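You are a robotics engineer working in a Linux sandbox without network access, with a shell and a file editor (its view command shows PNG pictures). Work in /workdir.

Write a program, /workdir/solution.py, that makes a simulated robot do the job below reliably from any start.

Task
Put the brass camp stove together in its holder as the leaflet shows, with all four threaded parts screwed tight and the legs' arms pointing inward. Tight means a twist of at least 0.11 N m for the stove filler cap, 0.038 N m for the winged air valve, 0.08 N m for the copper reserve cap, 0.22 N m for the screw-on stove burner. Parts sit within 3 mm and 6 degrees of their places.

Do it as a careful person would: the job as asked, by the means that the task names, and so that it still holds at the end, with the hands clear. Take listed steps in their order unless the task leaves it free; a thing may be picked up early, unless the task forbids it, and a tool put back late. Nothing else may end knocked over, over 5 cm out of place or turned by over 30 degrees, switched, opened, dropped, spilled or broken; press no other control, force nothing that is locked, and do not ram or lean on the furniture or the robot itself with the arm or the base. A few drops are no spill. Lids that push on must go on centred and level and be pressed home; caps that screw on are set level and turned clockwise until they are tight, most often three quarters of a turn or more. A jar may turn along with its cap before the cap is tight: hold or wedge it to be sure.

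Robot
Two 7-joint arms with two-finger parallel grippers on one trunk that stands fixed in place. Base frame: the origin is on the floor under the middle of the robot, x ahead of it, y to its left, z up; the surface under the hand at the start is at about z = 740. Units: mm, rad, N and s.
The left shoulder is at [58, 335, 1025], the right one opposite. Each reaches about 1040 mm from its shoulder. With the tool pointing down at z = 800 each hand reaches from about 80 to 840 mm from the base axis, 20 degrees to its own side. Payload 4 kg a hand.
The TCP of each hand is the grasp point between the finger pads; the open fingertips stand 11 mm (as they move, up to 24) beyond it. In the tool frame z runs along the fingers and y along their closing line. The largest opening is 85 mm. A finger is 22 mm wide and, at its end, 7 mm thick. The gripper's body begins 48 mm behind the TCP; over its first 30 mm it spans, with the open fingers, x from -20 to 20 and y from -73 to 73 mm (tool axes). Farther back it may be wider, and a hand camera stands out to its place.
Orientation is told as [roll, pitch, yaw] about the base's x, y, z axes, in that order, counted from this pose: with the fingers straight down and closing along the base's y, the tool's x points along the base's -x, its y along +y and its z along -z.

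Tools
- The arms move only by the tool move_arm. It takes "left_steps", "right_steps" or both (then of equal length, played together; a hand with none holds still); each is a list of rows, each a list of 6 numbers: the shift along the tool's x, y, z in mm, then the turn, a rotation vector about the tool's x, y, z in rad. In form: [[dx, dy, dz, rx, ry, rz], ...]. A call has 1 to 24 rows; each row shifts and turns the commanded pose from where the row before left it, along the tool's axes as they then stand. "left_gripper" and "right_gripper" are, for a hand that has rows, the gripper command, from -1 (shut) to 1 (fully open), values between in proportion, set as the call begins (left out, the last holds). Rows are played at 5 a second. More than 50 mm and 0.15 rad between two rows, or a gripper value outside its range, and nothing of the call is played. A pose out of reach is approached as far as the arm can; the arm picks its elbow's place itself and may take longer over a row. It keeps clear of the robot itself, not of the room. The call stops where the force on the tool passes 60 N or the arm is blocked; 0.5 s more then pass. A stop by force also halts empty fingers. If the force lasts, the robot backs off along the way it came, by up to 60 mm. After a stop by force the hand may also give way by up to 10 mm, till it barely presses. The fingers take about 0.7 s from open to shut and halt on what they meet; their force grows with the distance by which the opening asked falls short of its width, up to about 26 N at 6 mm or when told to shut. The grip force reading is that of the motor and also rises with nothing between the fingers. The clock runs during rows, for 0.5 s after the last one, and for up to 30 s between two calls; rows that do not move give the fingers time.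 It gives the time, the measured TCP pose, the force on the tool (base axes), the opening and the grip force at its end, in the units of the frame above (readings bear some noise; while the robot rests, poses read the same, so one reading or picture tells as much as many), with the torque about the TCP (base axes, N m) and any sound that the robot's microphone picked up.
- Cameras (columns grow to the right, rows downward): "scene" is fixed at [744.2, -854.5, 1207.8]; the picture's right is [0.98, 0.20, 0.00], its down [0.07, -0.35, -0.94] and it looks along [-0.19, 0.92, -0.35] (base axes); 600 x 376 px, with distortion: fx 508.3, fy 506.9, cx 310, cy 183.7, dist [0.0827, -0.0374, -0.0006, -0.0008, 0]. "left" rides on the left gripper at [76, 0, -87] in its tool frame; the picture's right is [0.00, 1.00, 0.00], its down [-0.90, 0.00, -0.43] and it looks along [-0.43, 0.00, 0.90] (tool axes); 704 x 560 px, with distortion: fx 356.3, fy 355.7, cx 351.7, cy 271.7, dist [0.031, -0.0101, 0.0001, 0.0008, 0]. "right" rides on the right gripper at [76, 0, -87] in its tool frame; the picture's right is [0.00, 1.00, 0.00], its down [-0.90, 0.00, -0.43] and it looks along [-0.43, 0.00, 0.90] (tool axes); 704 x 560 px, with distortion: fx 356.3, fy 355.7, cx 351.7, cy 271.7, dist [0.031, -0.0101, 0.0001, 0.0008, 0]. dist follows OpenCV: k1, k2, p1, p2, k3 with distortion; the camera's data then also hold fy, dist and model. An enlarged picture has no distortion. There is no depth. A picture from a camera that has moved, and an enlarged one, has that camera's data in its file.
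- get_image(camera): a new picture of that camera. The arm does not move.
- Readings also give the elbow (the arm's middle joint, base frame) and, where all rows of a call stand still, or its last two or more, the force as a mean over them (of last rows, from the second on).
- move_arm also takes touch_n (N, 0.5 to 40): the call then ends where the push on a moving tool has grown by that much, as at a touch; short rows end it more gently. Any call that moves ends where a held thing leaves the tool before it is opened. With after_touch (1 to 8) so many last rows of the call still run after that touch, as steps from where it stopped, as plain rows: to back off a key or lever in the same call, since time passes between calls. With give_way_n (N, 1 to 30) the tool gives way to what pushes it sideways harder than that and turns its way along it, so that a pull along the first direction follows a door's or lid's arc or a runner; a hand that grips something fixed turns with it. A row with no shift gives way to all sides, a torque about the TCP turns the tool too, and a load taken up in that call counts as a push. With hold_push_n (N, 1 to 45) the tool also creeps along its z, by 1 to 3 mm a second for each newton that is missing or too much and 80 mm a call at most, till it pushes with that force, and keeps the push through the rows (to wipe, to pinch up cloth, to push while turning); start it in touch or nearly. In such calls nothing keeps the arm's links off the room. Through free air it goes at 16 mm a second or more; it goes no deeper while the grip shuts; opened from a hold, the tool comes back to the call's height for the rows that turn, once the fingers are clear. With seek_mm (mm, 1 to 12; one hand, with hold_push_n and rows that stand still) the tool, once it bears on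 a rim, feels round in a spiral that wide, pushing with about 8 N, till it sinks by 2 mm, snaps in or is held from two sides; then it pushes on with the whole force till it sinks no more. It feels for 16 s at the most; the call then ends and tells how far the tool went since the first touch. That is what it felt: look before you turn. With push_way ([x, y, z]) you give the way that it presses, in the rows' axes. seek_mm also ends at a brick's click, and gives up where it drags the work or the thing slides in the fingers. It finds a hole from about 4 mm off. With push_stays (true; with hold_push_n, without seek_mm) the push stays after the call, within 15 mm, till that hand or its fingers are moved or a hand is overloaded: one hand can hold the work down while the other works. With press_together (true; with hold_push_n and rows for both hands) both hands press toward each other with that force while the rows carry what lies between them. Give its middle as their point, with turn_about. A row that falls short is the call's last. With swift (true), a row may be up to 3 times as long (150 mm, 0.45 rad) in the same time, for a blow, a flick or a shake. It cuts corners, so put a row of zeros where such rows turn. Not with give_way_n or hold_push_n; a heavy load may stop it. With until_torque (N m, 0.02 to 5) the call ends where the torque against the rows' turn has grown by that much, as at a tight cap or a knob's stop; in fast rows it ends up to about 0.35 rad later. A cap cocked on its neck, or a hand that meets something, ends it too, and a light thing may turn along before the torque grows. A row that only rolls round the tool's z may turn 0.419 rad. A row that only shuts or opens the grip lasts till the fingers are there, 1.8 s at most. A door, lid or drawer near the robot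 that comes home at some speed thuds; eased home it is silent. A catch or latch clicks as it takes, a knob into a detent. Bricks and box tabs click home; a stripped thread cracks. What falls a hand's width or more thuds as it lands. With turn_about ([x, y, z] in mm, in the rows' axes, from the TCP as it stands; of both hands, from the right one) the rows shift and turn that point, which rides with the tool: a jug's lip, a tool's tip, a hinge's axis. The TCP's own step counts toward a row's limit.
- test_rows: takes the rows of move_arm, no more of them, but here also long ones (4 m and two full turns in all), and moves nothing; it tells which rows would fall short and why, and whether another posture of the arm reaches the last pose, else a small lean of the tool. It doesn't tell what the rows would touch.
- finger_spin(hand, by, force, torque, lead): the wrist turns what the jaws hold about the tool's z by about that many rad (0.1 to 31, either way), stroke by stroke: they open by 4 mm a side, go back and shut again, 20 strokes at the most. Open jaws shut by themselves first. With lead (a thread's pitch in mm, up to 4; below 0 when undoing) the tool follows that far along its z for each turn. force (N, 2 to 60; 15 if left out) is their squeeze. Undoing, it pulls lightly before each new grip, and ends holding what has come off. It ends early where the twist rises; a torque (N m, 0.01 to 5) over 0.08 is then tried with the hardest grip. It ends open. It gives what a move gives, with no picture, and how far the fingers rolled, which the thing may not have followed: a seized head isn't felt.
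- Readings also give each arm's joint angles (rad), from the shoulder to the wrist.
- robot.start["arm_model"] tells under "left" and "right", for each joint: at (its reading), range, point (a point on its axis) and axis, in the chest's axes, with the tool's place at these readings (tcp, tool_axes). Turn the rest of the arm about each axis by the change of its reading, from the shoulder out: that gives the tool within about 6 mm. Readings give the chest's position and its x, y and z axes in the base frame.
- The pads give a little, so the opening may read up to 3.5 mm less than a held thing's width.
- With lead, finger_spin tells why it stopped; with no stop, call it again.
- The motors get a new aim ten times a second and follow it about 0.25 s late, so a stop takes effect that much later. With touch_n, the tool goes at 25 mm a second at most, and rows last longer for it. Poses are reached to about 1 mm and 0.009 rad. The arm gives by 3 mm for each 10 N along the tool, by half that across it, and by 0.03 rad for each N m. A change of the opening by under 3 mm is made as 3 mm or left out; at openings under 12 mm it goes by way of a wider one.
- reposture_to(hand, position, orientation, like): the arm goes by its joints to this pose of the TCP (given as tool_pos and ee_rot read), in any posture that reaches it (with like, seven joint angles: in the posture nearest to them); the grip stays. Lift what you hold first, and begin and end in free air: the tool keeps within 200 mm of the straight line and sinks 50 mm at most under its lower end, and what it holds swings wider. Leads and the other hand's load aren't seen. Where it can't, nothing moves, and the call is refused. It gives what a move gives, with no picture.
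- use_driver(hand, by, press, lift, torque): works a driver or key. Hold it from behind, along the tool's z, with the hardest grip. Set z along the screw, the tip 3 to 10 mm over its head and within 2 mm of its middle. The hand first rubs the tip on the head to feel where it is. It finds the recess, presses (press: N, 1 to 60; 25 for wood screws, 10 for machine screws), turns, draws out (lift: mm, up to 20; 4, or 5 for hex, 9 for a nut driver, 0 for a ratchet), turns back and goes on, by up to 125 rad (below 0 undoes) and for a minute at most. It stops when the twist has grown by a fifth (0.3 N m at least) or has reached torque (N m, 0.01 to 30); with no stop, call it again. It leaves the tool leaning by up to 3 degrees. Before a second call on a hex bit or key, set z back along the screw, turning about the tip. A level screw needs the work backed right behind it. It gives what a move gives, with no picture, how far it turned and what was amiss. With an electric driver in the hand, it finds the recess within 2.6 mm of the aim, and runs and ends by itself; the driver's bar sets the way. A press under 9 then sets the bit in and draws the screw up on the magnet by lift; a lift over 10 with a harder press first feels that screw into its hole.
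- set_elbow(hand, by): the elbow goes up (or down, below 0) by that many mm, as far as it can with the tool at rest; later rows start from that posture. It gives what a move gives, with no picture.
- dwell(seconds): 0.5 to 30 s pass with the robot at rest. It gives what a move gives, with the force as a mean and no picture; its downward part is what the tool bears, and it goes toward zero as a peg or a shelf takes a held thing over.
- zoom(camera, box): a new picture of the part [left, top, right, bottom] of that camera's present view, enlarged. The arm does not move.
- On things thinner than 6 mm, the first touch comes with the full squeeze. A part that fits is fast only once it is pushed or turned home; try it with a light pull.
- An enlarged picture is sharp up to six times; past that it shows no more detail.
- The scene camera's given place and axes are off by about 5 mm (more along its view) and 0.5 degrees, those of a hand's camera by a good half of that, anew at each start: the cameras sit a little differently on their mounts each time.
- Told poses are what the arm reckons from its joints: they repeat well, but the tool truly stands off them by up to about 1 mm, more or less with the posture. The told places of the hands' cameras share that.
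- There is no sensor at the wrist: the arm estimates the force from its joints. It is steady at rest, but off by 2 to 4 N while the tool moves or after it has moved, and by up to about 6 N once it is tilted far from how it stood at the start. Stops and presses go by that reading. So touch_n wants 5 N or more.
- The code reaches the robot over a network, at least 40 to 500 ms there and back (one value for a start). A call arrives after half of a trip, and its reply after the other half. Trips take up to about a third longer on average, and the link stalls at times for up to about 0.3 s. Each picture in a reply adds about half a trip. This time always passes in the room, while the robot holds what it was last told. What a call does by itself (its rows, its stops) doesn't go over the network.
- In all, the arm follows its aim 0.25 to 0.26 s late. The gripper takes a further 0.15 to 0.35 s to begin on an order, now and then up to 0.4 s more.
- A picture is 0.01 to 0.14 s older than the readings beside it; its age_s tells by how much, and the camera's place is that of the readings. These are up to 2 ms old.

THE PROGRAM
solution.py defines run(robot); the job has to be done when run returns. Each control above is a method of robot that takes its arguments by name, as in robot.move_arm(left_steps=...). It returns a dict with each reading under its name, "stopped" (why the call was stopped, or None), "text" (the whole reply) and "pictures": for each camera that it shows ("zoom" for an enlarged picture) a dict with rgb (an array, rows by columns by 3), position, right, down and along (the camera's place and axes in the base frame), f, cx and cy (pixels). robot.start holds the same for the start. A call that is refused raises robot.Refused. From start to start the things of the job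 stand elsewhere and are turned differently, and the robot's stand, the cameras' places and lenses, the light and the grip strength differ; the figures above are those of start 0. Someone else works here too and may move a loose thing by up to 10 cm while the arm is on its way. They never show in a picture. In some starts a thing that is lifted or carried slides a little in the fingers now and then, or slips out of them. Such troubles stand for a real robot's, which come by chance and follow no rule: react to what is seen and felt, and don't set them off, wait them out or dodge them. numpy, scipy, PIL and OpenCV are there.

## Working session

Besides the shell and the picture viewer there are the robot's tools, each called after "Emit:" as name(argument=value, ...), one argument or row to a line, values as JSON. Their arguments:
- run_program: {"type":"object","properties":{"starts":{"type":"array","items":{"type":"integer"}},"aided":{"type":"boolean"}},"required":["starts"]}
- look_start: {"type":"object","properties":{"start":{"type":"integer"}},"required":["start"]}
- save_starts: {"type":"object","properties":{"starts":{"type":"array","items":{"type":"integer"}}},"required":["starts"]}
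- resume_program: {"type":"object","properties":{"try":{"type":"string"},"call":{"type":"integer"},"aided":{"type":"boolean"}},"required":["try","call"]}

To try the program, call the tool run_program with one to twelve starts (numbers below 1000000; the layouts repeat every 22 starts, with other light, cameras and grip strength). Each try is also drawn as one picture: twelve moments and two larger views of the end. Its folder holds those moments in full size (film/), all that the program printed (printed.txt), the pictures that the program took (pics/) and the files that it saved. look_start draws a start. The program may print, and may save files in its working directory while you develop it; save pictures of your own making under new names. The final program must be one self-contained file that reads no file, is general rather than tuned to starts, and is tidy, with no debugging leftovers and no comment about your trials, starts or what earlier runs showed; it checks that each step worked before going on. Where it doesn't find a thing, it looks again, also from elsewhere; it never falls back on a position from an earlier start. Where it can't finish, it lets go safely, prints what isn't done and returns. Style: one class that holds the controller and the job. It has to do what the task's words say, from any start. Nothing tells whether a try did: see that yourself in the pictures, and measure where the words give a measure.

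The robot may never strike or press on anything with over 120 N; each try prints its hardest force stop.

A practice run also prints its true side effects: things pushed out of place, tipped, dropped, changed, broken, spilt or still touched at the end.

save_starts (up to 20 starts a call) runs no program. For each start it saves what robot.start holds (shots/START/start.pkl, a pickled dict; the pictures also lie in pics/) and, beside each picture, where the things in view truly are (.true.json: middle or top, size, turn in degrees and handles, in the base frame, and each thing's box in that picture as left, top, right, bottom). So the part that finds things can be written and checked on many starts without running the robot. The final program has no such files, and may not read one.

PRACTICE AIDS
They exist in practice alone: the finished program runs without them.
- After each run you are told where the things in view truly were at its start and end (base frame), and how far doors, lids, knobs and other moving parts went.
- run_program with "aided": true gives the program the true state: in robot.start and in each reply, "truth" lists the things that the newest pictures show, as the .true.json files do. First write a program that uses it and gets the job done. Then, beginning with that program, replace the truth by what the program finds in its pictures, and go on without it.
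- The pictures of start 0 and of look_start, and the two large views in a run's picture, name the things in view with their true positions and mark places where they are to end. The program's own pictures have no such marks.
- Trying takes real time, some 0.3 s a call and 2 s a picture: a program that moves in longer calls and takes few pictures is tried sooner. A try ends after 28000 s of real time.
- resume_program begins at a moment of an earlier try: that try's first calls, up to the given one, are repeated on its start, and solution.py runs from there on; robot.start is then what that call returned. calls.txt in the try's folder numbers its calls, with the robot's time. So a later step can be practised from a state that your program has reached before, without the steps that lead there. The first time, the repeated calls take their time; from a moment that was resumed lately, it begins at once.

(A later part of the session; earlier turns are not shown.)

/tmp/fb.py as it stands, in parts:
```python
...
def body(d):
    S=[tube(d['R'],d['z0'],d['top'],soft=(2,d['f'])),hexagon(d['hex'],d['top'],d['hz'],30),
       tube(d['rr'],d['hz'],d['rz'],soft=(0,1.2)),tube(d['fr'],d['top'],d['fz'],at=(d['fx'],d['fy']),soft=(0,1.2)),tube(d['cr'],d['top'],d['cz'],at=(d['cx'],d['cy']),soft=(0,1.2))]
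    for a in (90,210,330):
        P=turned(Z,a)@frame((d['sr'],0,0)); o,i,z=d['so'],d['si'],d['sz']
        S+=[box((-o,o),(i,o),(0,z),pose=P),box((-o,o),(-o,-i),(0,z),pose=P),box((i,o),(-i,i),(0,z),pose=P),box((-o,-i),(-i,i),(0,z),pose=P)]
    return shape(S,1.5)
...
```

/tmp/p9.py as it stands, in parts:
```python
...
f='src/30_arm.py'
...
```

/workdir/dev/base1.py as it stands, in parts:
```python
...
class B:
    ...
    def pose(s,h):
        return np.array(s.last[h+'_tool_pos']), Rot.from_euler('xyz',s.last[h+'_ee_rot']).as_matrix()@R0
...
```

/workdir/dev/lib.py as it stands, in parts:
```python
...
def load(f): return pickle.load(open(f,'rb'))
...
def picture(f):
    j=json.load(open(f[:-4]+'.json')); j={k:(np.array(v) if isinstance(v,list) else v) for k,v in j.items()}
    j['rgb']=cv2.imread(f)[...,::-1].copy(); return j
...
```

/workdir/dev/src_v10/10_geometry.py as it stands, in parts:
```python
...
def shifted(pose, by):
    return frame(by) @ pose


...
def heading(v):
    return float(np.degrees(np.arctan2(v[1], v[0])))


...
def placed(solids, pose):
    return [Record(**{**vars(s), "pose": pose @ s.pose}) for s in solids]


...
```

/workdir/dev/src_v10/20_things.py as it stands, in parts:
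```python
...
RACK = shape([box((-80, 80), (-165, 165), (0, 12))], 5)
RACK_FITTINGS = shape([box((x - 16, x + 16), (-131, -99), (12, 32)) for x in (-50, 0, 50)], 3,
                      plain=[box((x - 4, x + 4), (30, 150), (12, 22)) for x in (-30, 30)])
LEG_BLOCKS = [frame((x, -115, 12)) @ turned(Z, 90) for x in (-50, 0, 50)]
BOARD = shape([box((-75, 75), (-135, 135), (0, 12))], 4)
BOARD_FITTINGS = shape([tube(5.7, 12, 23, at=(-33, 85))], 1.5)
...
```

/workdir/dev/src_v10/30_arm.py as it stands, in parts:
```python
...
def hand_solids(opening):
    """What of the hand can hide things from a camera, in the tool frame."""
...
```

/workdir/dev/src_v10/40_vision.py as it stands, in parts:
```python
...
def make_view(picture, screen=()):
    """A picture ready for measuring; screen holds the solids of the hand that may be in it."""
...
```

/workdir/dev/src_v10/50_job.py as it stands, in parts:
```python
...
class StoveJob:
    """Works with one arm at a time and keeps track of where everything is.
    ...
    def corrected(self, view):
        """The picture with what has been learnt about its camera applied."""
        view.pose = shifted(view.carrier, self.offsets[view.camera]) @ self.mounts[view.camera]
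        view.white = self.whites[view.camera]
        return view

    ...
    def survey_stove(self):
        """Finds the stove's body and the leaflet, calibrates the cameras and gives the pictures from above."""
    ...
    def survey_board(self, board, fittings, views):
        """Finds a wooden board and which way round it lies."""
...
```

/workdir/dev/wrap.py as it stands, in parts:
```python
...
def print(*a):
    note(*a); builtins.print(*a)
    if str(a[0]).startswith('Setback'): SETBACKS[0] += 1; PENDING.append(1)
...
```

View /tmp/a.png

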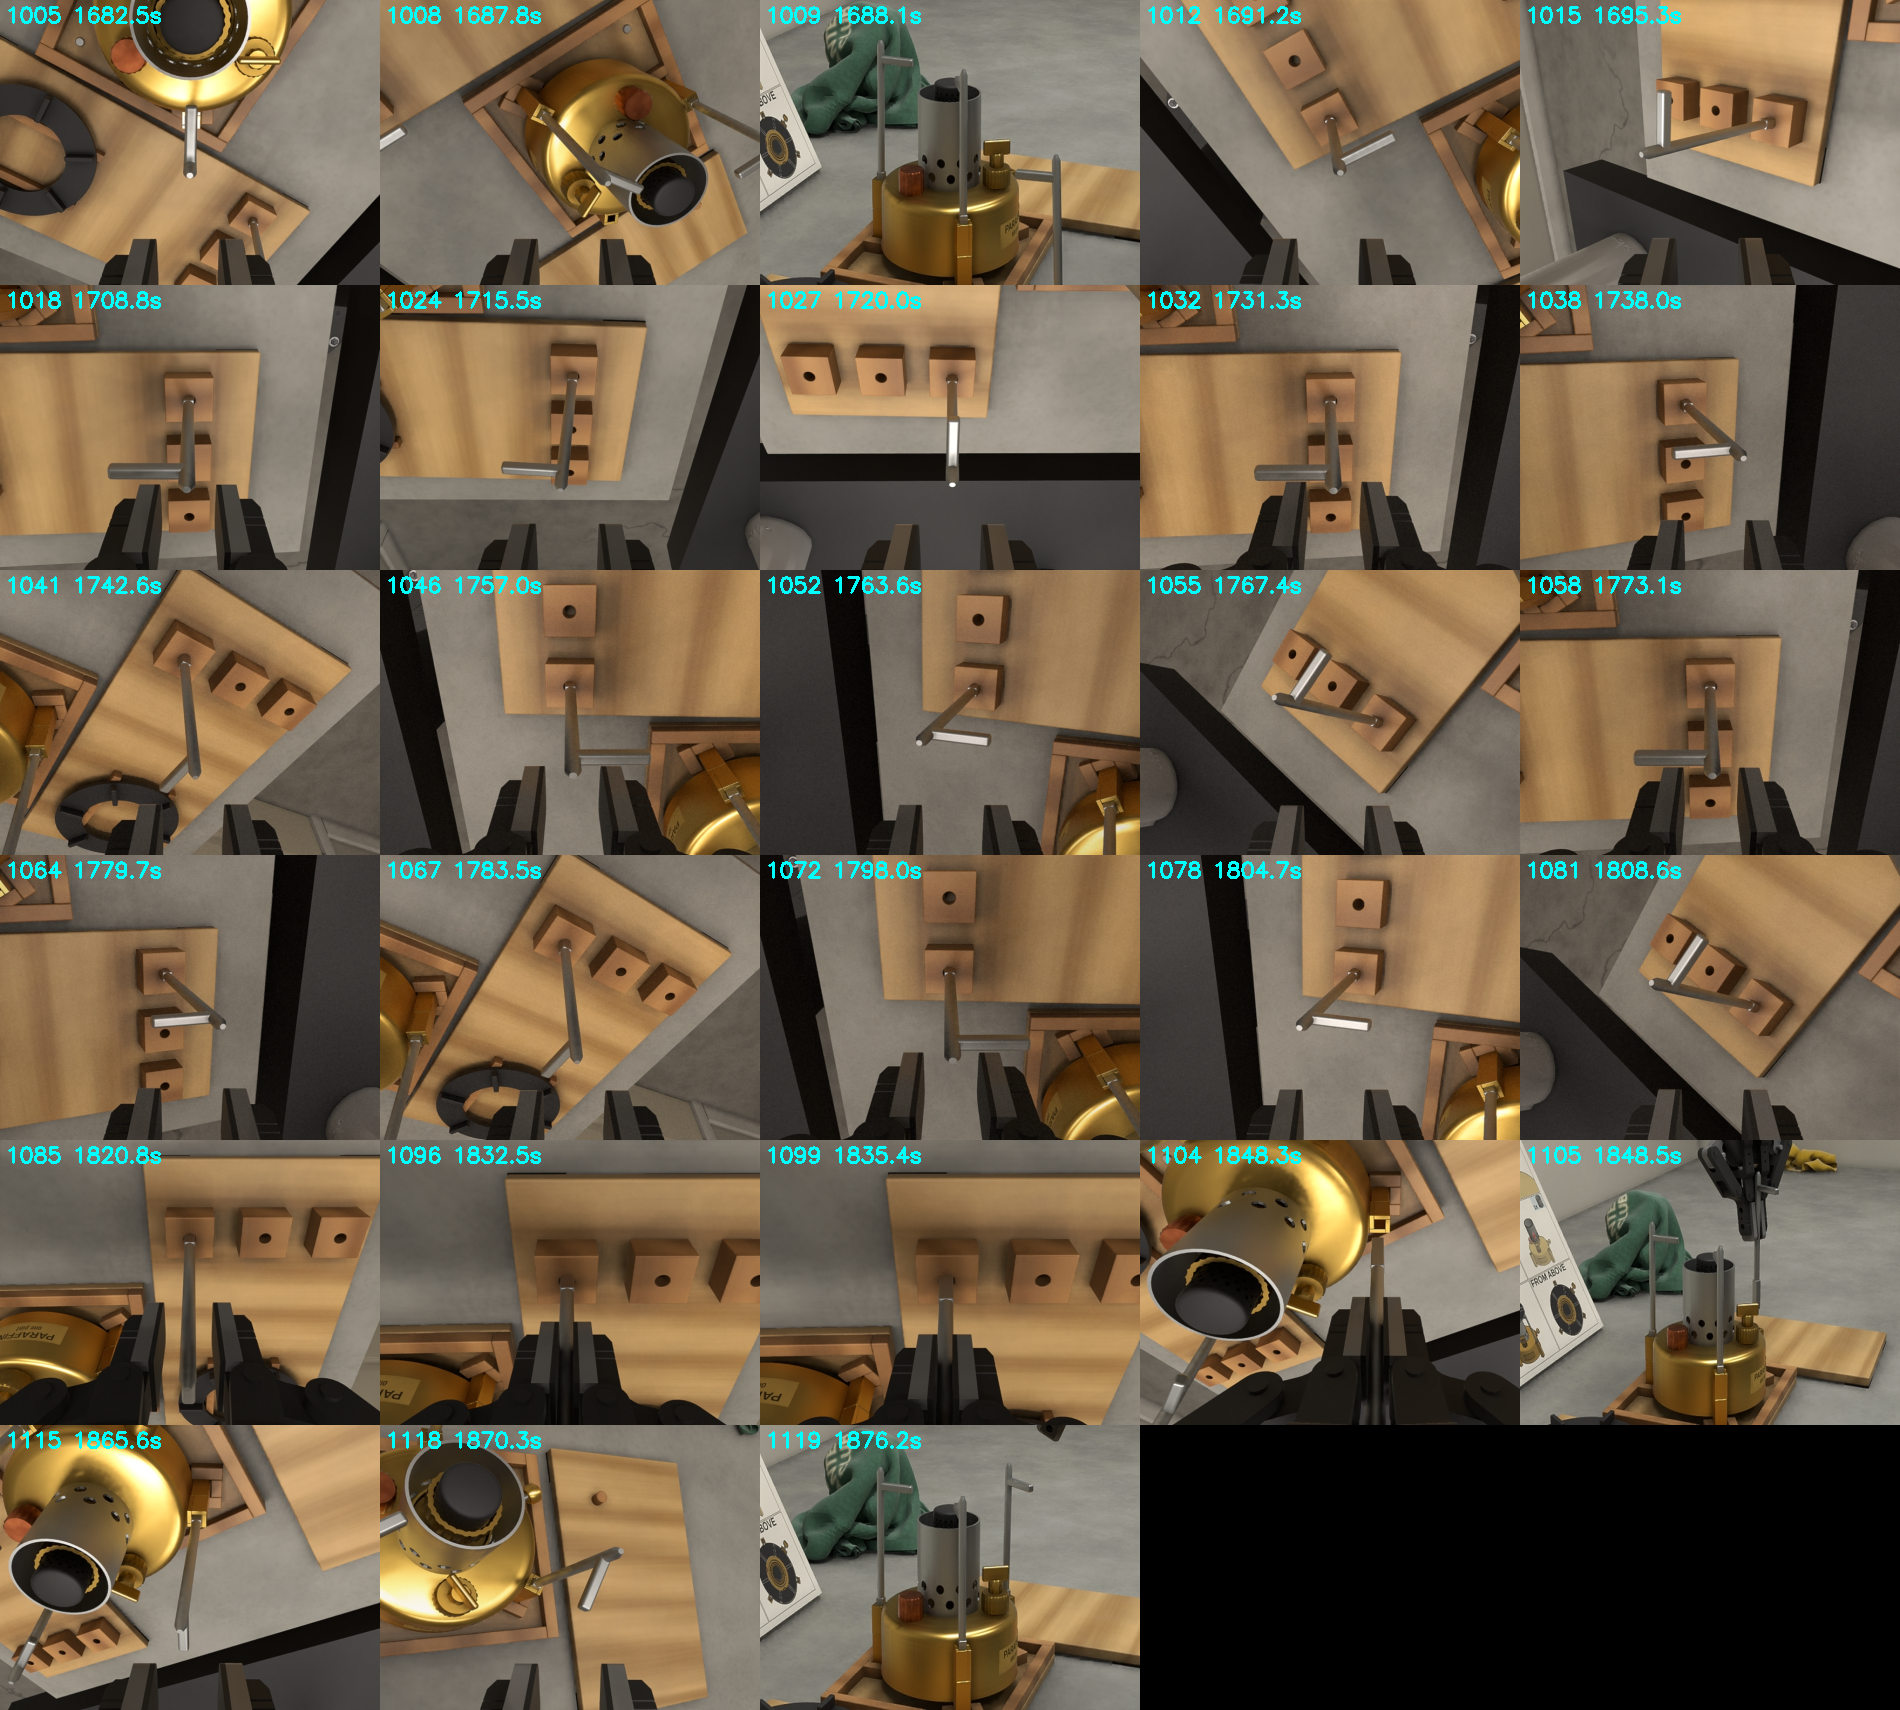

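```bash
cd /workdir; cat src/20_things.py; cat dev/replay214.py; grep -n "def squared" -A14 src/*.py; grep -n "def in_rack" -A8 src/*.py
```

```text
# ---------------------------------------------------------------- the stove kit

TABLE = 740.0
BODY_FOOT = TABLE + 9
SOCKETS = [turned(Z, at) @ frame((71, 0, 0)) for at in (90, 210, 330)]
FILLER_NECK, RESERVE_STUD = (0, -45), (-39, 22.5)
PUMP = turned(Z, 30) @ frame((0, 0, 45)) @ turned(Y, 90)
TANK_TOP = np.vstack([radius * circle(count) + Z * 66 for radius, count in ((19, 7), (38, 13), (55, 18))])
ANY_ROLL = range(0, 360, 15)

BODY = shape(
    [tube(64.1, 10, 66, soft=(2, 8)), hexagon(16.5, 66, 78.2, 30), tube(5.9, 78.2, 94, soft=(0, 1.2)),
     tube(8.4, 66, 76.9, at=FILLER_NECK, soft=(0, 1.2)), tube(5.9, 66, 77.3, at=RESERVE_STUD, soft=(0, 1.2))]
    + [box(x, y, (0, 58.3), pose=socket) for socket in SOCKETS for x, y in (
        ((-6.5, 6.5), (3.85, 6.5)), ((-6.5, 6.5), (-6.5, -3.85)),
        ((3.85, 6.5), (-3.85, 3.85)), ((-6.5, -3.85), (-3.85, 3.85)))],
    plain=[tube(9, 62, 93, pose=PUMP)] + [box((-6, 15), (-15, 15), (0, 11), pose=socket) for socket in SOCKETS])
HOLDER = shape(
    [box(x, y, (-9, 10.5)) for x, y in (((-85.5, 96.6), (-78.7, -68.4)), ((-85.5, 96.6), (81.9, 92.2)),
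                                        ((-85.5, -75.2), (-68.4, 81.9)), ((86.3, 96.6), (-68.4, 81.9)))],
    6, plain=[box((-76, 87), (-69, 82), (-9, 0))])
BODY_IN_HOLDER = Record(**{**vars(shape(BODY.solids[:17] + HOLDER.solids[:4], 4)), "core": BODY.core})
RACK = shape([box((-80, 80), (-165, 165), (0, 12))], 5)
RACK_FITTINGS = shape([box((x - 16, x + 16), (-131, -99), (12, 32)) for x in (-50, 0, 50)], 3,
                      plain=[box((x - 4, x + 4), (30, 150), (12, 22)) for x in (-30, 30)])
LEG_BLOCKS = [frame((x, -115, 12)) @ turned(Z, 90) for x in (-50, 0, 50)]
BOARD = shape([box((-75, 75), (-135, 135), (0, 12))], 4)
BOARD_FITTINGS = shape([tube(5.7, 12, 23, at=(-33, 85))], 1.5)
LEAFLET_FACE = frame((0, -96, 0)) @ turned(X, -27)
LEAFLET = shape([box((-210, 210), (0, 1), (0, 299), pose=LEAFLET_FACE)], 12,
                plain=[prism([(-93, 0), (96, 0), (41, 262)], -208, 208, pose=frame(axes=np.c_[Y, Z, X]))])


def hold(width, band, at=(0, 0), rolls=(0,), cover=5):
    """A place for the pads: they close on a line along the part's axis, over the heights in band."""
    return Record(width=width, band=band, cover=cover, tilts=range(-180, 180, 5), cost=0, grips=None,
                  frames=[frame((*at, sum(band) / 2)) @ turned(Z, roll) for roll in rolls])


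def end_hold(height):
    """The pads on the two ends of a round part that lies on its side."""
    return Record(width=height, band=(-3, 3), cover=4, tilts=[0], cost=0, grips=None,
                  frames=[frame((0, 0, height / 2)) @ turned(Z, 90) @ turned(X, side) for side in (90, -90)])


def slant_hold(width, band):
    """The pads on opposite rims of a round part, aslant: a last resort."""
    slant = heading((width, np.ptp(band)))
    return Record(width=np.hypot(width, np.ptp(band)) - .5, band=(-4, 4), cover=7, tilts=range(-180, 180, 10), cost=45,
                  grips=None, frames=[frame((0, 0, sum(band) / 2)) @ turned(X, side) for side in (slant, -slant)])


def cap(radius, height, bore, bevel, extra=()):
    return shape([tube(radius, 0, height - .9, bore, soft=(.5, .8)), tube(radius - bevel, height - 3, height), *extra],
                 1.2)


def dish(radius, bore, hole, floor, height):
    """A shallow cup with a hole, in which the edge between floor and wall shows too."""
    thing = shape([tube(radius, 0, floor, hole, soft=(2.4, 0)), tube(radius, floor, height, bore)], 1.6)
    thing.edges = np.vstack([thing.edges, [(*(bore * out + floor * Z), *-out, *Z, 0) for out in circle(88)]])
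    return thing


def kind(name, thing, colour, holds, seats, mouth, rests, rolls=ANY_ROLL, looks=(0,), drop=0.0, thread=None,
         topples=45, spare=None):
    """One sort of part.

    seats: where it ends, in the body's frame; mouth: the height at which it first meets its seat;
    rests: the (tilt, roll) in which it can lie on a flat top; rolls: turns about its axis that leave it
    the same for the job; looks: turns about its axis that look different; drop: how far it may slide
    home by itself; thread: its pitch, how far it runs down after it is set on and the twist that is tight;
    topples: the tilt at which it falls over when stood on the table, 0 if it cannot be stood there;
    spare: holds that only serve to set it down elsewhere.
    """
    thing.middle = np.array([0, 0, thing.points[:, 2].max() / 2])
    if spare is None:
        spare = [end_hold(2 * thing.middle[2]), slant_hold(holds[0].width, holds[0].band)]
    return Record(name=name, shape=thing, colour=colour, holds=holds, seats=seats, mouth=mouth, rests=rests,
                  rolls=list(rolls), looks=looks, drop=drop, thread=thread, topples=topples, spare=spare,
                  size=np.linalg.norm(thing.points - thing.middle, axis=1).max())


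def thread(pitch, run, tight):
    return Record(pitch=pitch, run=run, tight=tight)


CAP_RESTS = [(0, 0), (90, 0), (180, 0)]
FILLER = kind("filler cap", cap(12.6, 14, 8.8, .95, [tube(2.95, 14, 21.8, soft=(0, .8))]), "brass",
              [hold(25.4, (1, 13))], [frame((*FILLER_NECK, 68))], 77, [(0, 0), (90, 0), (141, 0)],
              thread=thread(1.2, 3.6, .11))
RESERVE = kind("reserve cap", cap(11.3, 18, 6.8, .95), "copper",
               [hold(22.6, (1, 16.5))], [frame((*RESERVE_STUD, 66.2))], 77.3, CAP_RESTS,
               thread=thread(1.0, 3.4, .08))
VALVE = kind("air valve", shape([tube(6.4, 0, 9.8, 3), box((-12.3, 12.3), (-2.1, 2.1), (8.8, 20.5), 1.7)], .9), "brass",
             [hold(24.6, (11, 20), rolls=(90,), cover=4)], [frame((*FILLER_NECK, 82.2))], 89.8,
             [(114, 90), (0, 0), (180, 0)],
             rolls=(0, 180), looks=(0, 45, 90, 135), thread=thread(1.0, 3.2, .038), topples=30,
             spare=[hold(12.8, (0, 8.5), rolls=(90,), cover=4), end_hold(20.5)])
CUP = kind("spirit cup", dish(24, 22.5, 6.7, 3.3, 12.4), "brass", [hold(48, (2.5, 12))], [frame((0, 0, 78.2))], 94,
           CAP_RESTS, drop=6, topples=78)
BURNER = kind("burner", shape([hexagon(17.7, 0, 14.2), tube(18.9, 30.6, 35, soft=(1, 0)), tube(18.9, 35, 46, 16.3),
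                               tube(6, 35, 54, soft=(0, 1.6))], 1.5, plain=[tube(7, 14.2, 30.6)]), "brass",
              [hold(37.8, (31.5, 46), cover=7)], [frame((0, 0, 81))], 94, [(71, 0), (0, 0), (149, 0)],
              looks=(0, 30), thread=thread(1.2, 7.5, .22), topples=10,
              spare=[hold(19.5, (0, 14), cover=6), slant_hold(37.8, (31, 46))])
INNER = kind("inner flame cap", cap(10.2, 17.8, 6.6, .85), "steel",
             [hold(20, (0, 16.5), cover=4)], [frame((0, 0, 120.8))], 136, CAP_RESTS, drop=6)
OUTER = kind("outer flame cap", cap(14.75, 23.6, 11.4, .75), "black",
             [hold(30, (0, 22.5))], [frame((0, 0, 120.8))], 139, CAP_RESTS, drop=4)
WINDSHIELD = kind("windshield", shape([tube(29, 0, 70, 27.5)], 2.5), "steel",
                  [hold(58, (30, 70), cover=10)], [frame((0, 0, 66.2))], 145, [(0, 0), (15, 0), (90, 0)],
                  topples=25, spare=[end_hold(70)])
LEG = kind("leg", shape([box((-3.45, 3.45), (-3.45, 3.45), (0, 30), .5), tube(3.25, 30, 133, soft=(0, 1)),
                         tube(1.6, 133, 137), box((0, 31.7), (-2.5, 2.5), (119, 125.1), .5)], .9, most=10), "steel",
           [hold(6.5, (100, 134), rolls=(0, 180), cover=15), hold(6.5, (70, 105), rolls=(90, 270), cover=18)],
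           [socket @ frame((0, 0, 34.3)) @ turned(Z, 180) for socket in SOCKETS], 58.3,
           [(0, 0), (90, 90), (90, -90), (90, -180), (76, 0)], rolls=(0,), looks=range(0, 360, 30), topples=0,
           spare=[hold(6.5, (low, low + 40), rolls=(roll, roll + 180), cover=18)
                  for low in (32, 55, 80) for roll in (0, 90)])
RING = kind("pot ring", shape([tube(63.3, 0, 4, 37)] + [box((38.5, 62.1), (-2.5, 2.5), (4, 12.7), .5, turned(Z, at))
                                                        for at in range(0, 360, 60)], 3), "black",
            [hold(28, (0, 4), at=(0, 49.3), rolls=(0, 180), cover=2.2)], [frame((0, 0, 159.4))], 171.5, [(0, 0)],
            rolls=range(0, 360, 60), looks=(0, 15, 30, 45), topples=0, spare=[])
ORDER = [FILLER, RESERVE, VALVE, CUP, BURNER, INNER, OUTER, WINDSHIELD, LEG, LEG, LEG, RING]
exec(open('/workdir/dev/lib.py').read())
d='/workdir/runs/050_start214'
zc=[int(l.split()[0]) for l in open(d+'/calls.txt') if l.split()[-1]=='zoom']
F=dict(zip(zc,sorted(glob.glob(d+'/pics/*_zoom.png'),key=lambda f:int(f.split('/')[-1].split('_')[0]))))
S=load('/workdir/shots/214/start.pkl')
class R: start=S; Refused=ValueError
job=StoveJob(R); told=dict(job.mounts); queue=list(zc)
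def view_at(c,camera,opening=85.3):
    p=picture(F[c]); v=make_view(p); scene=p['position'][1]<-600; assert scene==(camera=='scene'),(c,camera)
    v.camera=camera; v.carrier=np.eye(4) if scene else v.pose@np.linalg.inv(told[camera])
    v.tool=shifted(v.carrier,job.offsets[camera]); v.screen=() if scene else placed(hand_solids(opening),v.tool)
    return job.corrected(v)
job.snap=lambda camera,box:view_at(queue.pop(0),camera)
job.travel=lambda goal:None
job.use=lambda hand:setattr(job,'hand',hand)
if __name__=='__main__':
    views=job.survey_stove(); rack=job.survey_board(RACK,RACK_FITTINGS,views); job.survey_board(BOARD,BOARD_FITTINGS,views)
    print(job.body[:3,3],job.offsets,rack[:3,3],heading(rack[:3,0]),[(rack@b)[:3,3] for b in LEG_BLOCKS])
    pickle.dump((job.mounts,job.offsets,job.whites,job.body,rack,[vars(s) for s in job.fixtures],job.marks),open('/workdir/dev/cal214.pkl','wb'))
src/35_grasp.py:140:def squared(part):
src/35_grasp.py-141-    """The pose of a part; a leg in the rack is taken to stand square in its hole, as it binds there if twisted."""
src/35_grasp.py-142-    if not in_rack(part):
src/35_grasp.py-143-        return part.pose
src/35_grasp.py-144-    return part.pose @ turned(Z, 45 - (heading(part.pose[:3, 0]) - heading(part.hole[:3, 0]) + 45) % 90)
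src/35_grasp.py-145-
src/35_grasp.py-146-
src/35_grasp.py-147-def resting(kind, tilt, roll):
src/35_grasp.py-148-    """The pose of a part that is so tilted toward x and rolled, with its lowest point on the plane z = 0."""
src/35_grasp.py-149-    turn = turned(Y, tilt) @ turned(Z, roll) @ frame(-kind.shape.middle)
src/35_grasp.py-150-    return shifted(turn, -Z * apply(turn, kind.shape.points)[:, 2].min())
src/35_grasp.py-151-
src/35_grasp.py-152-
src/35_grasp.py-153-def onward_costs(arms, kind, bases, lean, solids):
src/35_grasp.py-154-    """How hard it is to come at each base again, with the hand leaning so far toward the base's x."""
src/35_grasp.py:136:def in_rack(part):
src/35_grasp.py-137-    return part.kind is LEG and gap_between(part.pose, part.hole) < 12 and part.pose[2, 2] > .99
src/35_grasp.py-138-
src/35_grasp.py-139-
src/35_grasp.py-140-def squared(part):
src/35_grasp.py-141-    """The pose of a part; a leg in the rack is taken to stand square in its hole, as it binds there if twisted."""
src/35_grasp.py-142-    if not in_rack(part):
src/35_grasp.py-143-        return part.pose
src/35_grasp.py-144-    return part.pose @ turned(Z, 45 - (heading(part.pose[:3, 0]) - heading(part.hole[:3, 0]) + 45) % 90)
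```

```bash
cd /workdir; cat src/40_vision.py | sed -n 1,330p
```

```text
# ---------------------------------------------------------------- finding shapes in pictures

CELL = 2.5


def make_view(picture, screen=()):
    """A picture ready for measuring; screen holds the solids of the hand that may be in it."""
    u, _, v = np.linalg.svd(np.c_[picture["right"], picture["down"], picture["along"]])
    levels = [cv2.GaussianBlur(np.log(picture["rgb"].astype(np.float32) + 20), (0, 0), .6)]
    for _ in range(4):
        levels.append(cv2.pyrDown(levels[-1]))
    return Record(pose=frame(picture["position"], u @ v), levels=levels, maps={}, white=np.zeros(3), screen=screen,
                  f=np.array([picture["f"], picture.get("fy", picture["f"])]),
                  centre=np.array([picture["cx"], picture["cy"]]), bend=picture.get("dist", (0, 0))[:2],
                  size=np.array(picture["rgb"].shape[1::-1]))


def project(view, points):
    p = (points - view.pose[:3, 3]) @ view.pose[:3, :3]
    flat = p[..., :2] / np.maximum(p[..., 2:], 1)
    r2 = np.minimum((flat * flat).sum(-1, keepdims=True), 2)
    return flat * (1 + view.bend[0] * r2 + view.bend[1] * r2 * r2) * view.f + view.centre


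def shows(view, points, others=()):
    """Tells for each point whether it lies in the picture with nothing before it."""
    uv = project(view, points)
    seen = ((uv > 3) & (uv < view.size - 4)).all(1)
    if seen.any():
        seen[seen] = ~hidden([*view.screen, *others], points[seen], view.pose[:3, 3])
    return seen


def pixel_size(view, point):
    return max((point - view.pose[:3, 3]) @ view.pose[:3, 2], 50) / view.f[0]


def level_for(view, point, millimetres):
    return int(np.clip(np.log2(millimetres / pixel_size(view, point)) + .3, 0, 4))


def sample(image, uv):
    grid = uv.reshape(-1, uv.shape[-2], 2).astype(np.float32)
    values = cv2.remap(image, grid, None, cv2.INTER_LINEAR, borderMode=cv2.BORDER_REPLICATE)
    return values.reshape(*uv.shape[:-1], -1)


def in_the_way(view, point, size, solids):
    """Those solids that stand near the line of sight to a thing of this size."""
    line = point + np.linspace(0, 1, 16)[:, None] * unit(view.pose[:3, 3] - point) * 240
    return [s for s in solids if distance([s], line).min() < size + 10]


def visible_outline(thing, pose, view, others):
    points, across = outline(thing, pose, view.pose[:3, 3])
    seen = shows(view, points + unit(view.pose[:3, 3] - points) * 2.5, others) if len(points) else []
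    return points[seen], across[seen]


def edges_near(view, points, across, step):
    """Offsets and strengths of the picture's edges on short lines across the given edge points."""
    middle = points.mean(0)
    step = max(step, .75 * pixel_size(view, middle))
    level = level_for(view, middle, step)
    along = np.cross(unit(view.pose[:3, 3] - points), across)
    k = np.arange(-9, 10)
    uv = project(view, points)
    du, dv = (project(view, points + way * step) - uv for way in (across, along))
    grid = uv[:, None, None] + k[:, None, None] * du[:, None, None] + np.arange(-2, 3)[:, None] * dv[:, None, None]
    values = sample(view.levels[level], grid.reshape(len(points), -1, 2) / 2 ** level)
    values = values.reshape(len(points), len(k), 5, 3).mean(2)
    slope = np.linalg.norm(values[:, 2:] - values[:, :-2], axis=-1)
    a, b, c = slope[:, 1:-3], slope[:, 2:-2], slope[:, 3:-1]
    rise = np.maximum(b - np.minimum(slope[:, :-4], slope[:, 4:]), 0) * ((b >= a) & (b > c))
    offsets = (k[3:-3] + np.clip(.5 * (a - c) / np.minimum(a - 2 * b + c, -1e-6), -.5, .5)) * step
    return offsets, rise ** 2 / (rise ** 2 + .06 ** 2), step


def fit(thing, pose, views, freedom, steps, others=(), axes=np.eye(3), swell=.1):
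    """Moves a shape until its edges lie on those in the pictures.

    freedom is how far it may be off: three shifts (mm) and three turns (degrees), in the given axes;
    swell is how much wider or narrower than it is the shape may look.
    The result tells the share of its edges that were found, and their surplus over those that were not.
    """
    stiff = (np.r_[np.array(freedom) * np.repeat([1, np.pi / 180], 3), swell] + 1e-5) ** -2
    size = np.linalg.norm(thing.points - thing.middle, axis=1).max()
    blocks = [in_the_way(view, apply(pose, thing.middle), size, others) for view in views]
    moved = np.zeros(7)
    for step in steps:
        middle = apply(pose, thing.middle)
        rows = []
        for view, block in zip(views, blocks):
            points, across = visible_outline(thing, pose, view, block)
            if len(points) > 5:
                offsets, strengths, used = edges_near(view, points, across, step)
                rows.append(np.c_[across @ axes, np.cross(points - middle, across) @ axes, np.ones(len(points)),
                                  np.full(len(points), used), offsets, strengths])
        if not rows:
            return Record(pose=pose, share=0.0, surplus=0.0, count=0)
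        rates, used, offsets, strengths = np.split(np.vstack(rows), [7, 8, 21], axis=1)
        change = np.zeros(7)
        for width in (2.4, 1.8, 1.4, 1.1, 1.0):
            pull = strengths * np.exp(-.5 * ((offsets - (rates @ change)[:, None]) / (width * used)) ** 2)
            total = pull.sum(1)
            weight = total / (total + .15) / (4 * used[:, 0] ** 2)
            aim = (pull * offsets).sum(1) / (total + 1e-9)
            change = np.linalg.solve(rates.T @ (rates * weight[:, None]) + np.diag(stiff),
                                     rates.T @ (weight * aim) - stiff * moved)
        moved[:6] += change[:6]
        turn = Rotation.from_rotvec(axes @ change[3:6]).as_matrix()
        pose = frame(middle + axes @ change[:3], turn) @ frame(-middle) @ pose
    found = pull.max(1)
    return Record(pose=pose, share=float(found.mean()), surplus=float((found - .4).sum()), count=len(found))


def edge_maps(view, level):
    """For eight directions, how much each pixel looks like an edge across that direction."""
    if level not in view.maps:
        gx, gy = (cv2.Sobel(view.levels[level], -1, *order) / 4 for order in ((1, 0), (0, 1)))
        xx, xy, yy = (gx * gx).sum(2), (gx * gy).sum(2), (gy * gy).sum(2)
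        power = xx + yy + 1e-9
        maps = [((xx * c * c + 2 * xy * c * s + yy * s * s) / power) ** 4 * power / (power + .12 ** 2)
                for c, s in ((np.cos(at), np.sin(at)) for at in np.arange(8) * np.pi / 8)]
        view.maps[level] = np.pad(255 * np.array(maps), ((0, 0), (1, 1), (1, 1)), constant_values=50).astype(np.uint8)
    return view.maps[level]


def search(thing, poses, shifts, views, grain, others=(), keep=4):
    """Tries each pose with each shift and gives the best few; grain is the spacing of the shifts."""
    middle = apply(poses[0], thing.middle) + shifts.mean(0)
    size = np.linalg.norm(thing.points - thing.middle, axis=1).max()
    blocks = [in_the_way(view, middle, size, others) for view in views]
    ranked = []
    for pose in poses:
        total, weight = np.zeros(len(shifts)), .3
        for view, block in zip(views, blocks):
            points, across = outline(thing, pose, view.pose[:3, 3])
            every = max(1, len(points) // 70)
            points, across = points[::every], across[::every]
            seen = shows(view, points + unit(view.pose[:3, 3] - points) * (2.5 + 2 * grain), block)
            if seen.sum() < 6:
                continue
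            points, across = points[seen], across[seen]
            level = level_for(view, middle, grain * .7)
            maps = edge_maps(view, level)
            way = project(view, points + across) - project(view, points)
            bins = np.round(np.arctan2(way[:, 1], way[:, 0]) * 8 / np.pi).astype(int) % 8
            uv = np.clip(project(view, points + shifts[:, None]) / 2 ** level + 1.5, 0,
                         np.array(maps.shape[:0:-1]) - 1).astype(int)
            total += maps[bins, uv[..., 1], uv[..., 0]].sum(1) / 255 / len(seen)
            weight += seen.mean()
        ranked.append((total.max() / weight, shifted(pose, shifts[total.argmax()])))
    ranked.sort(key=lambda entry: -entry[0])
    return [Record(pose=pose, share=share) for share, pose in ranked[:keep]]


def colours(view, points, millimetres):
    """Log colours at the points, with the camera's cast taken out."""
    level = level_for(view, points.mean(0), millimetres)
    uv = project(view, points) / 2 ** level
    rows = np.resize(uv, (-(-len(uv) // 500), 500, 2))
    return sample(view.levels[level], rows).reshape(-1, 3)[:len(uv)] - view.white


def greyest(logs):
    """The middle colour of the greyer half of these."""
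    strength = np.linalg.norm(logs - logs.mean(1, keepdims=True), axis=1)
    return np.median(logs[strength <= np.median(strength)], axis=0)


def likeness(colour, logs):
    """How well log colours, counted from the table's grey, suit a material: from 0 to 1."""
    def above(value, limit, soft):
        return 1 / (1 + np.exp(np.clip((limit - value) / soft, -30, 30)))

    red, yellow, light = logs[:, 0] - logs[:, 1], logs[:, 1] - logs[:, 2], logs.mean(1)
    gold, warmth = yellow - 1.5 * red, red + yellow
    return {"brass": lambda: above(gold, .12, .025) * above(yellow, .25, .04),
            "copper": lambda: above(-gold, .2, .03) * above(red, .2, .03),
            "black": lambda: above(-light, .45, .06) * above(-warmth, -.15, .04),
            "steel": lambda: above(-abs(gold), -.16, .025) * above(-warmth, -.55, .06),
            "wood": lambda: above(warmth, .22, .04) * above(-abs(gold), -.14, .025),
            "green": lambda: above(-red, .15, .03),
            "paper": lambda: above(light, .12, .04) * above(-warmth, -.18, .04)}[colour]()


def vote(colour, points, views, millimetres, others=()):
    """How well each point shows a material in those pictures that see it, and how many do."""
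    total, count = np.zeros(len(points)), np.zeros(len(points))
    for view in views:
        seen = shows(view, points, others)
        if seen.any():
            total[seen] += likeness(colour, colours(view, points[seen], millimetres))
            count += seen
    return total, count


def tint(thing, colour, pose, views, others=()):
    """The share of a thing that shows its colour."""
    total, count = vote(colour, apply(pose, thing.core), views, 1, others)
    return total.sum() / (count.sum() + 3)


def peaks(scores, places, apart, count):
    """Indices of the best places that lie so far apart."""
    scores, found = scores.copy(), []
    while len(found) < count and scores.max(initial=0) > 0:
        found.append(scores.argmax())
        scores[np.linalg.norm(places - places[found[-1]], axis=1) < apart] = 0
    return found


def find_large(thing, colour, base, views, others=(), tries=5):
    """A thing that stands level with its origin at this height, anywhere before the robot."""
    xs, ys = np.arange(100, 1200, 10.0), np.arange(-650, 650, 10.0)
    places, maps = lattice(xs, ys), {}
    layers = np.round(thing.core[:, 2] / 25) * 25
    for layer in set(layers):
        points = places + Z * (base + layer)
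        total, count = vote(colour, points, views, 6, others)
        maps[layer] = (total / (count + 1) * (distance(others, points) > 0)).reshape(len(xs), -1)
    scores = []
    for yaw in range(0, 360, 10):
        cells = np.round(apply(turned(Z, yaw), thing.core)[:, :2] / 10).astype(int)
        scores.append(sum(np.roll(maps[layer], -cell, (0, 1)) for layer, cell in zip(layers, cells)).ravel())
    found, scores = [], np.array(scores)
    for at in peaks(scores.max(0), places, 80, tries):
        poses = [frame(places[at] + Z * base) @ turned(Z, yaw) for yaw in range(0, 360, 6)]
        found += search(thing, poses, lattice(spread(66, 6), spread(66, 6)), views, 7, others, 3)
    fits = [fit(thing, each.pose, views, (12, 12, 0, 0, 0, 6), (4, 3, 2, 1.5, 1.5), others) for each in found]
    for each in fits:
        each.score = each.share * each.count / (each.count + len(thing.edges) / 4) \
            * tint(thing, colour, each.pose, views, others) ** .5
    return sorted(fits, key=lambda each: -each.score)


def find_leaflet(views, others):
    """The leaflet's pose: of the likely ones that with most paper just inside its outline and least just outside."""
    border = LEAFLET.points
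    inward = unit(LEAFLET.middle - border)

    def framing(found):
        inside, outside = (vote("paper", apply(found.pose, border + inward * by), views, 4, others) for by in (12, -20))
        return inside[0].sum() / (inside[1].sum() + 50) - outside[0].sum() / (outside[1].sum() + 1)

    return max(find_large(LEAFLET, "paper", TABLE, views, others, 8), key=lambda each: framing(each) + each.score).pose


def mount_by_fingers(views, mount):
    """A hand camera's pose in the tool frame, as far as its pictures of the fully open fingers tell."""
    half, tip = FULL_OPENING / 2, fingertip(FULL_OPENING)
    side = [(11, tip - PAD_LENGTH), *((8 + 3 * x, tip - 3 + 3 * z) for x, z, _ in circle(12)[:4])]
    side += [(-x, z) for x, z in reversed(side)]
    fingers = shape([prism(side, at, at + 7, pose=turned(X, 90)) for at in (half, -half - 7)], 1)
    views = [Record(**{**vars(view), "pose": mount, "screen": ()}) for view in views]
    found = search(fingers, [np.eye(4)], lattice(spread(12, 1.5), spread(12, 1.5), spread(18, 3)) @ mount[:3, :3].T,
                   views, 1.5)[0]
    return np.linalg.inv(fit(fingers, found.pose, views, (3, 3, 5, .4, .4, .4), (1.5, 1, .6, .4, .3, .3)).pose) @ mount


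def calibrate(views, body, by_fingers):
    """The body's pose and a hand camera's pose in the tool frame, from its pictures of the body from many sides."""
    marks, tips = lattice((-60, 60), (-60, 60), (50, 90)), lattice([0], (-45, 45))
    fits = [fit(BODY, body, [view], (6, 6, 6, 1, 1, 2), (2.5, 1.8, 1.2, .8, .5, .4, .3)) for view in views]
    seen = [project(view, apply(found.pose, marks)) for view, found in zip(views, fits)]

    def unpack(x):
        mount = CAMERA @ frame(x[4:7], Rotation.from_rotvec(x[7:] / 500).as_matrix())
        for view in views:
            view.pose = view.carrier @ mount
        return frame((*body[:2, 3] + x[1:3], BODY_FOOT + x[3]), body[:3, :3]) @ turned(Z, x[0]), mount

    def misses(x):
        pose, mount = unpack(x)
        points = apply(pose, marks)
        off_tips = (apply(np.linalg.inv(mount), tips) - apply(np.linalg.inv(by_fingers), tips)) * [3, 3, 1.2]
        off_body = [(project(view, points) - uv).ravel() * pixel_size(view, points[0]) * found.share
                    for view, found, uv in zip(views, fits, seen)]
        return np.concatenate([x[3:] / [2, 6, 6, 6, 3, 3, 3], off_tips.ravel(), *off_body])

    return unpack(optimize.least_squares(misses, np.zeros(10), loss="soft_l1", f_scale=.5).x)


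def lying(kind, rests, step):
    """Turns that tilt and roll a part as listed and point it every way, about step degrees apart."""
    turns = []
    for tilt, roll in rests:
        count = int(360 * np.sin(np.radians(tilt)) / step)
        ways = np.arange(count) * 360 / count if count else kind.looks
        turns += [turned(Z, way) @ turned(Y, tilt) @ turned(Z, roll) @ frame(-kind.shape.middle) for way in ways]
    return turns


def in_the_open(kind, pose, solids):
    """The share of a part that lies outside the solids."""
    return (distance(solids, apply(pose, kind.shape.core)) > 0).mean()


def best_fits(kind, found, views, grain, others, rough=True):
    """Fits a part from each of these finds, rough or nearly exact; the fits that explain most come first."""
    freedom = np.repeat([2 * grain, np.degrees(3 * grain / kind.size)], 3) if rough else (1, 1, 1, 1, 1, 4)
    steps = grain * np.array([.6, .45, .3, .2, .15] if rough else [.25, .2, .15, .15])
    fits = [fit(kind.shape, each.pose, views, freedom, steps, others) for each in found]
    for each in fits:
        each.tint = tint(kind.shape, kind.colour, each.pose, views, others)
        each.score = each.share * each.count / (each.count + len(kind.shape.edges) / 8) * min(1, .2 + 1.3 * each.tint)
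        each.score *= max(1 - 2 * (heights(kind, each.pose, others) < -.5 - grain).mean(), .4)
        each.score *= np.interp(in_the_open(kind, each.pose, others), (.6, .78), (.5, 1))
    return sorted(fits, key=lambda each: -each.score)


def closest_fit(kind, pose, views, others):
    """The pose of a part in close pictures: as expected if that fits well, else any way it may lie there."""
    pose = shifted(pose, Z * max(-np.percentile(heights(kind, pose, others), 10), 0))
    found = best_fits(kind, [Record(pose=pose)], views, 2, others)
    if kind.thread and found[0].score < .6 and pose[2, 2] > .99:
        poses = [plumb(pose) @ turned(Z, roll) for roll in spread(12, 3)]
        upright = search(kind.shape, poses, lattice(*[spread(3.6, .6)] * 3), views, .7, others)
        upright = best_fits(kind, upright, views, 2, others, rough=False)
        found = upright if upright[0].score > found[0].score - .02 else found
    shifts = lattice(spread(12, 2), spread(12, 2), spread(6, 2))
    middle = frame(apply(pose, kind.shape.middle))
    tilts = np.arange(22.5, 60 if kind is RING else 180, 22.5)
    leaning = list(itertools.product(tilts, kind.looks if kind is VALVE else [0]))
    for rests, step in ((kind.rests, np.clip(340 / kind.size, 5, 22)), (leaning, 22)):
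        if found[0].score < .5:
            poses = [middle @ turn for turn in lying(kind, rests, step)]
```

Emit:
save_starts(
  starts=[225,236],
)

```text
shots/225: start.pkl, pics/000_scene.true.json, pics/000_right.true.json, pics/000_left.true.json
shots/236: start.pkl, pics/000_scene.true.json, pics/000_right.true.json, pics/000_left.true.json
```

```bash
cd /workdir; sed -n 330,365p src/40_vision.py; cat dev/lib.py; cat > dev/replay225.py <<'E'
exec(open('/workdir/dev/lib.py').read())
def replay(run,start):
    global F,job,told,queue,view_at,zc
    d='/workdir/runs/'+run
    zc=[int(l.split()[0]) for l in open(d+'/calls.txt') if l.split()[-1]=='zoom']
    F=dict(zip(zc,sorted(glob.glob(d+'/pics/*_zoom.png'),key=lambda f:int(f.split('/')[-1].split('_')[0]))))
    S=load(f'/workdir/shots/{start}/start.pkl')
    class R: start=S; Refused=ValueError
    job=StoveJob(R); told=dict(job.mounts); queue=list(zc)
    def view_at(c,camera,opening=85.3):
        p=picture(F[c]); v=make_view(p); scene=p['position'][1]<-600 or p['position'][1]>600; assert scene==(camera=='scene'),(c,camera)
        v.camera=camera; v.carrier=np.eye(4) if scene else v.pose@np.linalg.inv(told[camera])
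        v.tool=shifted(v.carrier,job.offsets[camera]); v.screen=() if scene else placed(hand_solids(opening),v.tool)
        return job.corrected(v)
    job.snap=lambda camera,box:view_at(queue.pop(0),camera)
    job.travel=lambda goal:None
    job.use=lambda hand:setattr(job,'hand',hand)
    import os
    cal=f'/workdir/dev/cal{start}.pkl'
    if os.path.exists(cal):
        job.mounts,job.offsets,job.whites,job.body,job.rack,fx,job.marks=pickle.load(open(cal,'rb')); job.fixtures=[Record(**s) for s in fx]
    else:
        views=job.survey_stove(); job.rack=job.survey_board(RACK,RACK_FITTINGS,views); job.survey_board(BOARD,BOARD_FITTINGS,views)
        pickle.dump((job.mounts,job.offsets,job.whites,job.body,job.rack,[vars(s) for s in job.fixtures],job.marks),open(cal,'wb'))
    rack=job.rack
    print(job.body[:3,3],job.offsets,rack[:3,3],heading(rack[:3,0]),[(rack@b)[:3,3] for b in LEG_BLOCKS])
if __name__=='__main__':
    replay(sys.argv[1],sys.argv[2])
E
export OMP_NUM_THREADS=1 OPENBLAS_NUM_THREADS=1; time python3 dev/replay225.py 057_start225 225; python3 -c "
import json
for t in json.load(open('shots/225/pics/000_scene.true.json')) : print(t)
" | cut -c1-250
```

```text
            poses = [middle @ turn for turn in lying(kind, rests, step)]
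            found += best_fits(kind, search(kind.shape, poses, shifts, views, 2, others, 5), views, 2, others)
            found.sort(key=lambda each: -each.score)
    best, lead = found[0], 1
    if kind in (RESERVE, INNER, OUTER, CUP, WINDSHIELD):
        flipped = Record(pose=best.pose @ frame(2 * kind.shape.middle) @ turned(X, 180))
        both = [best, *best_fits(kind, [flipped], views, 2, others)]
        signs = [right_way_round(kind, each, views, others) for each in both]
        best, lead = both[np.argmax(signs)], np.ptp(signs)
    best.sure = lead > .12
    return best


def right_way_round(kind, found, views, others):
    """How much speaks for a fit of a round part, against the same fit end for end."""
    if kind is CUP:
        return found.share + .04 * found.pose[2, 2]
    if kind is WINDSHIELD:
        return 1.5 * holes_below(found.pose, views, others)
    return mouth_below(kind, found.pose, views, others)


def mouth_below(kind, pose, views, others):
    """How much the pictures speak for a cap's mouth being at the lower end of this pose, not at the upper one."""
    total, out = 0.0, circle(36)
    for view, (z, way) in itertools.product(views, ((0, -1), (2 * kind.shape.middle[2], 1))):
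        points = apply(pose, out * kind.shape.solids[0].bore + Z * z)
        sights = unit(view.pose[:3, 3] - points)
        facing = way * sights @ pose[:3, 2]
        seen = (facing > .1) & shows(view, points + way * pose[:3, 2], others)
        if seen.sum() > 5:
            across = unit(np.cross(np.cross(out, Z) @ pose[:3, :3].T, sights))
            offsets, strengths, step = edges_near(view, points[seen], across[seen], .35)
            rim = (strengths * np.exp(-(offsets / step) ** 2 / 8)).max(1)
            total -= way * facing[seen] @ (rim - .5) / len(points)
    return total
import glob,pickle,json,sys,time
for _f in sorted(glob.glob('/workdir/src/[0-8]*.py')): exec(compile(open(_f).read(),_f,'exec'))
np.set_printoptions(precision=2,suppress=True,linewidth=170)
def load(f): return pickle.load(open(f,'rb'))
def rgb_of(view): return (255*np.clip((np.exp(view.levels[0])-20)/255,0,1)**.7).astype(np.uint8)
def draw(view,P,col=(0,255,255),im=None):
    if im is None: im=rgb_of(view).copy()
    for u,v in project(view,P):
        if abs(u)<3000 and abs(v)<3000: cv2.circle(im,(int(u*16),int(v*16)),12,col,-1,cv2.LINE_AA,4)
    return im
def save(f,im): cv2.imwrite(f,im[...,::-1])
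def tile(ims,cols,w):
    h=int(w*.8); ims=[cv2.resize(i,(w,h),interpolation=cv2.INTER_AREA) for i in ims]; ims+=[0*ims[0]]*(-len(ims)%cols)
    return np.vstack([np.hstack(ims[i:i+cols]) for i in range(0,len(ims),cols)])
def truths(s):
    T=[]
    for c in ['scene','left','right']:
        for t in json.load(open(f'/workdir/shots/{s}/pics/000_{c}.true.json'))['things']:
            if not any(t['name']==u['name'] and t['centre']==u['centre'] for u in T): T.append(t)
    return T
NAMES = {'stove filler cap': FILLER, 'copper reserve cap': RESERVE, 'winged air valve': VALVE, 'spirit cup': CUP,
         'screw-on stove burner': BURNER, 'inner flame cap': INNER, 'black outer flame cap': OUTER,
         'stove windshield': WINDSHIELD, 'stove leg': LEG, 'iron pot ring': RING}
RUNS={s:f'/workdir/runs/011_start{s}' for s in (1,5,7,11,13,14,15,16)}; RUNS[0]='/workdir/runs/010_start0'
def picture(f):
    j=json.load(open(f[:-4]+'.json')); j={k:(np.array(v) if isinstance(v,list) else v) for k,v in j.items()}
    j['rgb']=cv2.imread(f)[...,::-1].copy(); return j
def run_views(d,keep=lambda l:True,mounted=False):
    L=load(d+'/log.pkl'); F=sorted(glob.glob(d+'/pics/*_zoom.png'),key=lambda f:int(f.split('/')[-1].split('_')[0]))[-len(L):]; out=[]
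    for i,(l,f) in enumerate(zip(L,F)):
        l['index']=i
        if keep(l):
            v=make_view(picture(f),placed(hand_solids(l['opening']),l['tool'])); v.camera=v.hand=l.get('camera',l['hand'])
            v.told=v.pose; v.carrier=shifted(l['tool'],-l['offset']) if v.camera!='scene' else np.eye(4)
            if mounted: v.pose=shifted(v.told if abs(l['mount'][:3,3]).max()<60 else v.carrier,l['offset'])@l['mount']; v.white=l['white']
            v.tag=l['tag']; v.tool=l['tool']; v.log=l; out.append(v)
    return out
def start_views(d):
    return [make_view(picture(f'{d}/pics/000_{c}.png')) for c in ('scene','left','right')]
CAL=load('/workdir/dev/cal.pkl')
def calibrated(s,keep):
    V=run_views(RUNS[s],keep)
    for v in V: v.pose=v.told@CAL[s][1][v.hand]
    return V
def true_fixtures(s):
    out=placed(BODY.solids+HOLDER.solids,CAL[s][0])
    for t in load(RUNS[s]+'/truth.pkl'):
        P=frame((*t['centre'][:2],TABLE))@turned(Z,t['yaw']); k={'stove leaflet':LEAFLET,'stove frame board':RACK,'stove burner board':BOARD}.get(t['name'])
        if k: out+=placed(k.solids+(BOARD_FITTINGS.solids if k is BOARD else RACK_FITTINGS.solids if k is RACK else []),P)
    return out
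def whiten(V,body):
    ring=apply(body,[(r*np.cos(a),r*np.sin(a),-9) for r in (130,160,190) for a in np.arange(0,6.28,.1)])
    for h in set(v.hand for v in V):
        W=[v for v in V if v.hand==h]
        for v in W: v.white=np.zeros(3)
        w=greyest(np.vstack([colours(v,ring,2)[shows(v,ring,placed(BODY.solids[:1],body))] for v in W]))
        for v in W: v.white=w
def job_at(run,call=None,tool=None):
    """A job object in the state that a run had at a call."""
    SS=load(f'/workdir/runs/{run}/states.pkl'); call=max(c for c in SS if call is None or c<=call); S=SS[call]
    job=StoveJob.__new__(StoveJob); job.held=None; job.call_no=call
    job.parts=[Record(kind=kind,lain=[],seat=kind.seats[ORDER[:i].count(kind)]) for i,kind in enumerate(ORDER)]
    for k,v in S.items():
        if k not in ('parts','held','fixtures'): setattr(job,k,v)
    job.fixtures=[Record(**s) for s in S['fixtures']]
    for p,d in zip(job.parts,S['parts']): vars(p).update({k:v for k,v in d.items() if k!='seat'})
    L=[l for l in load(f'/workdir/runs/{run}/log.pkl') if l['call']<=call and l['hand']==job.hand]
    job._tool=L[-1]['tool']; job._open=L[-1]['opening']; job.tool=lambda:job._tool; job.opening=lambda:job._open
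    return job
def clean_views(run,twin,calls,opening):
    """Views of a run without logging, corrected with the calibration of a logged run of the same start."""
    d='/workdir/runs/'+run; job=job_at(twin); L=load(f'/workdir/runs/{twin}/log.pkl'); told={}
    for l in L: told.setdefault(l['camera'],l['mount'])
    zc=[int(l.split()[0]) for l in open(d+'/calls.txt') if l.split()[-1]=='zoom']
    F=sorted(glob.glob(d+'/pics/*_zoom.png'),key=lambda f:int(f.split('/')[-1].split('_')[0])); out={}; tool=None
    lens={h:make_view(picture(f'{d}/pics/000_{h}.png')) for h in SIDES}
    for c,f in zip(zc,F):
        if c in calls:
            p=picture(f); v=make_view(p); cam='scene' if p['position'][1]<-600 else calls[c]; v.camera=cam
            if cam!='scene':
                full=[x for x in L if x['camera']==cam and x['tag']=='over'][0]; G=run_views(f'/workdir/runs/{twin}',lambda l:l['call']==[x for x in L if x['camera']==cam][1]['call'])[0]
                tool=shifted(v.pose@np.linalg.inv(told[cam]),job.offsets[cam]); v.pose=tool@job.mounts[cam]
            else: v.pose=job.mounts['scene']
            v.tool=tool; v.white=job.whites[cam]; v.screen=placed(hand_solids(opening),tool); out[c]=v
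    return job,out
[439.71 -10.06 749.  ] {'left': array([ 0.13,  0.13, -0.14]), 'right': array([-0.13, -0.13,  0.09]), 'scene': array([0., 0., 0.])} [419.1  163.47 740.  ] -91.43511247250164 [array([305.39, 216.33, 752.  ]), array([304.14, 166.35, 752.  ]), array([302.89, 116.36, 752.  ])]
time_s
things
real	1m9.671s
user	1m8.839s
sys	0m0.315s
```

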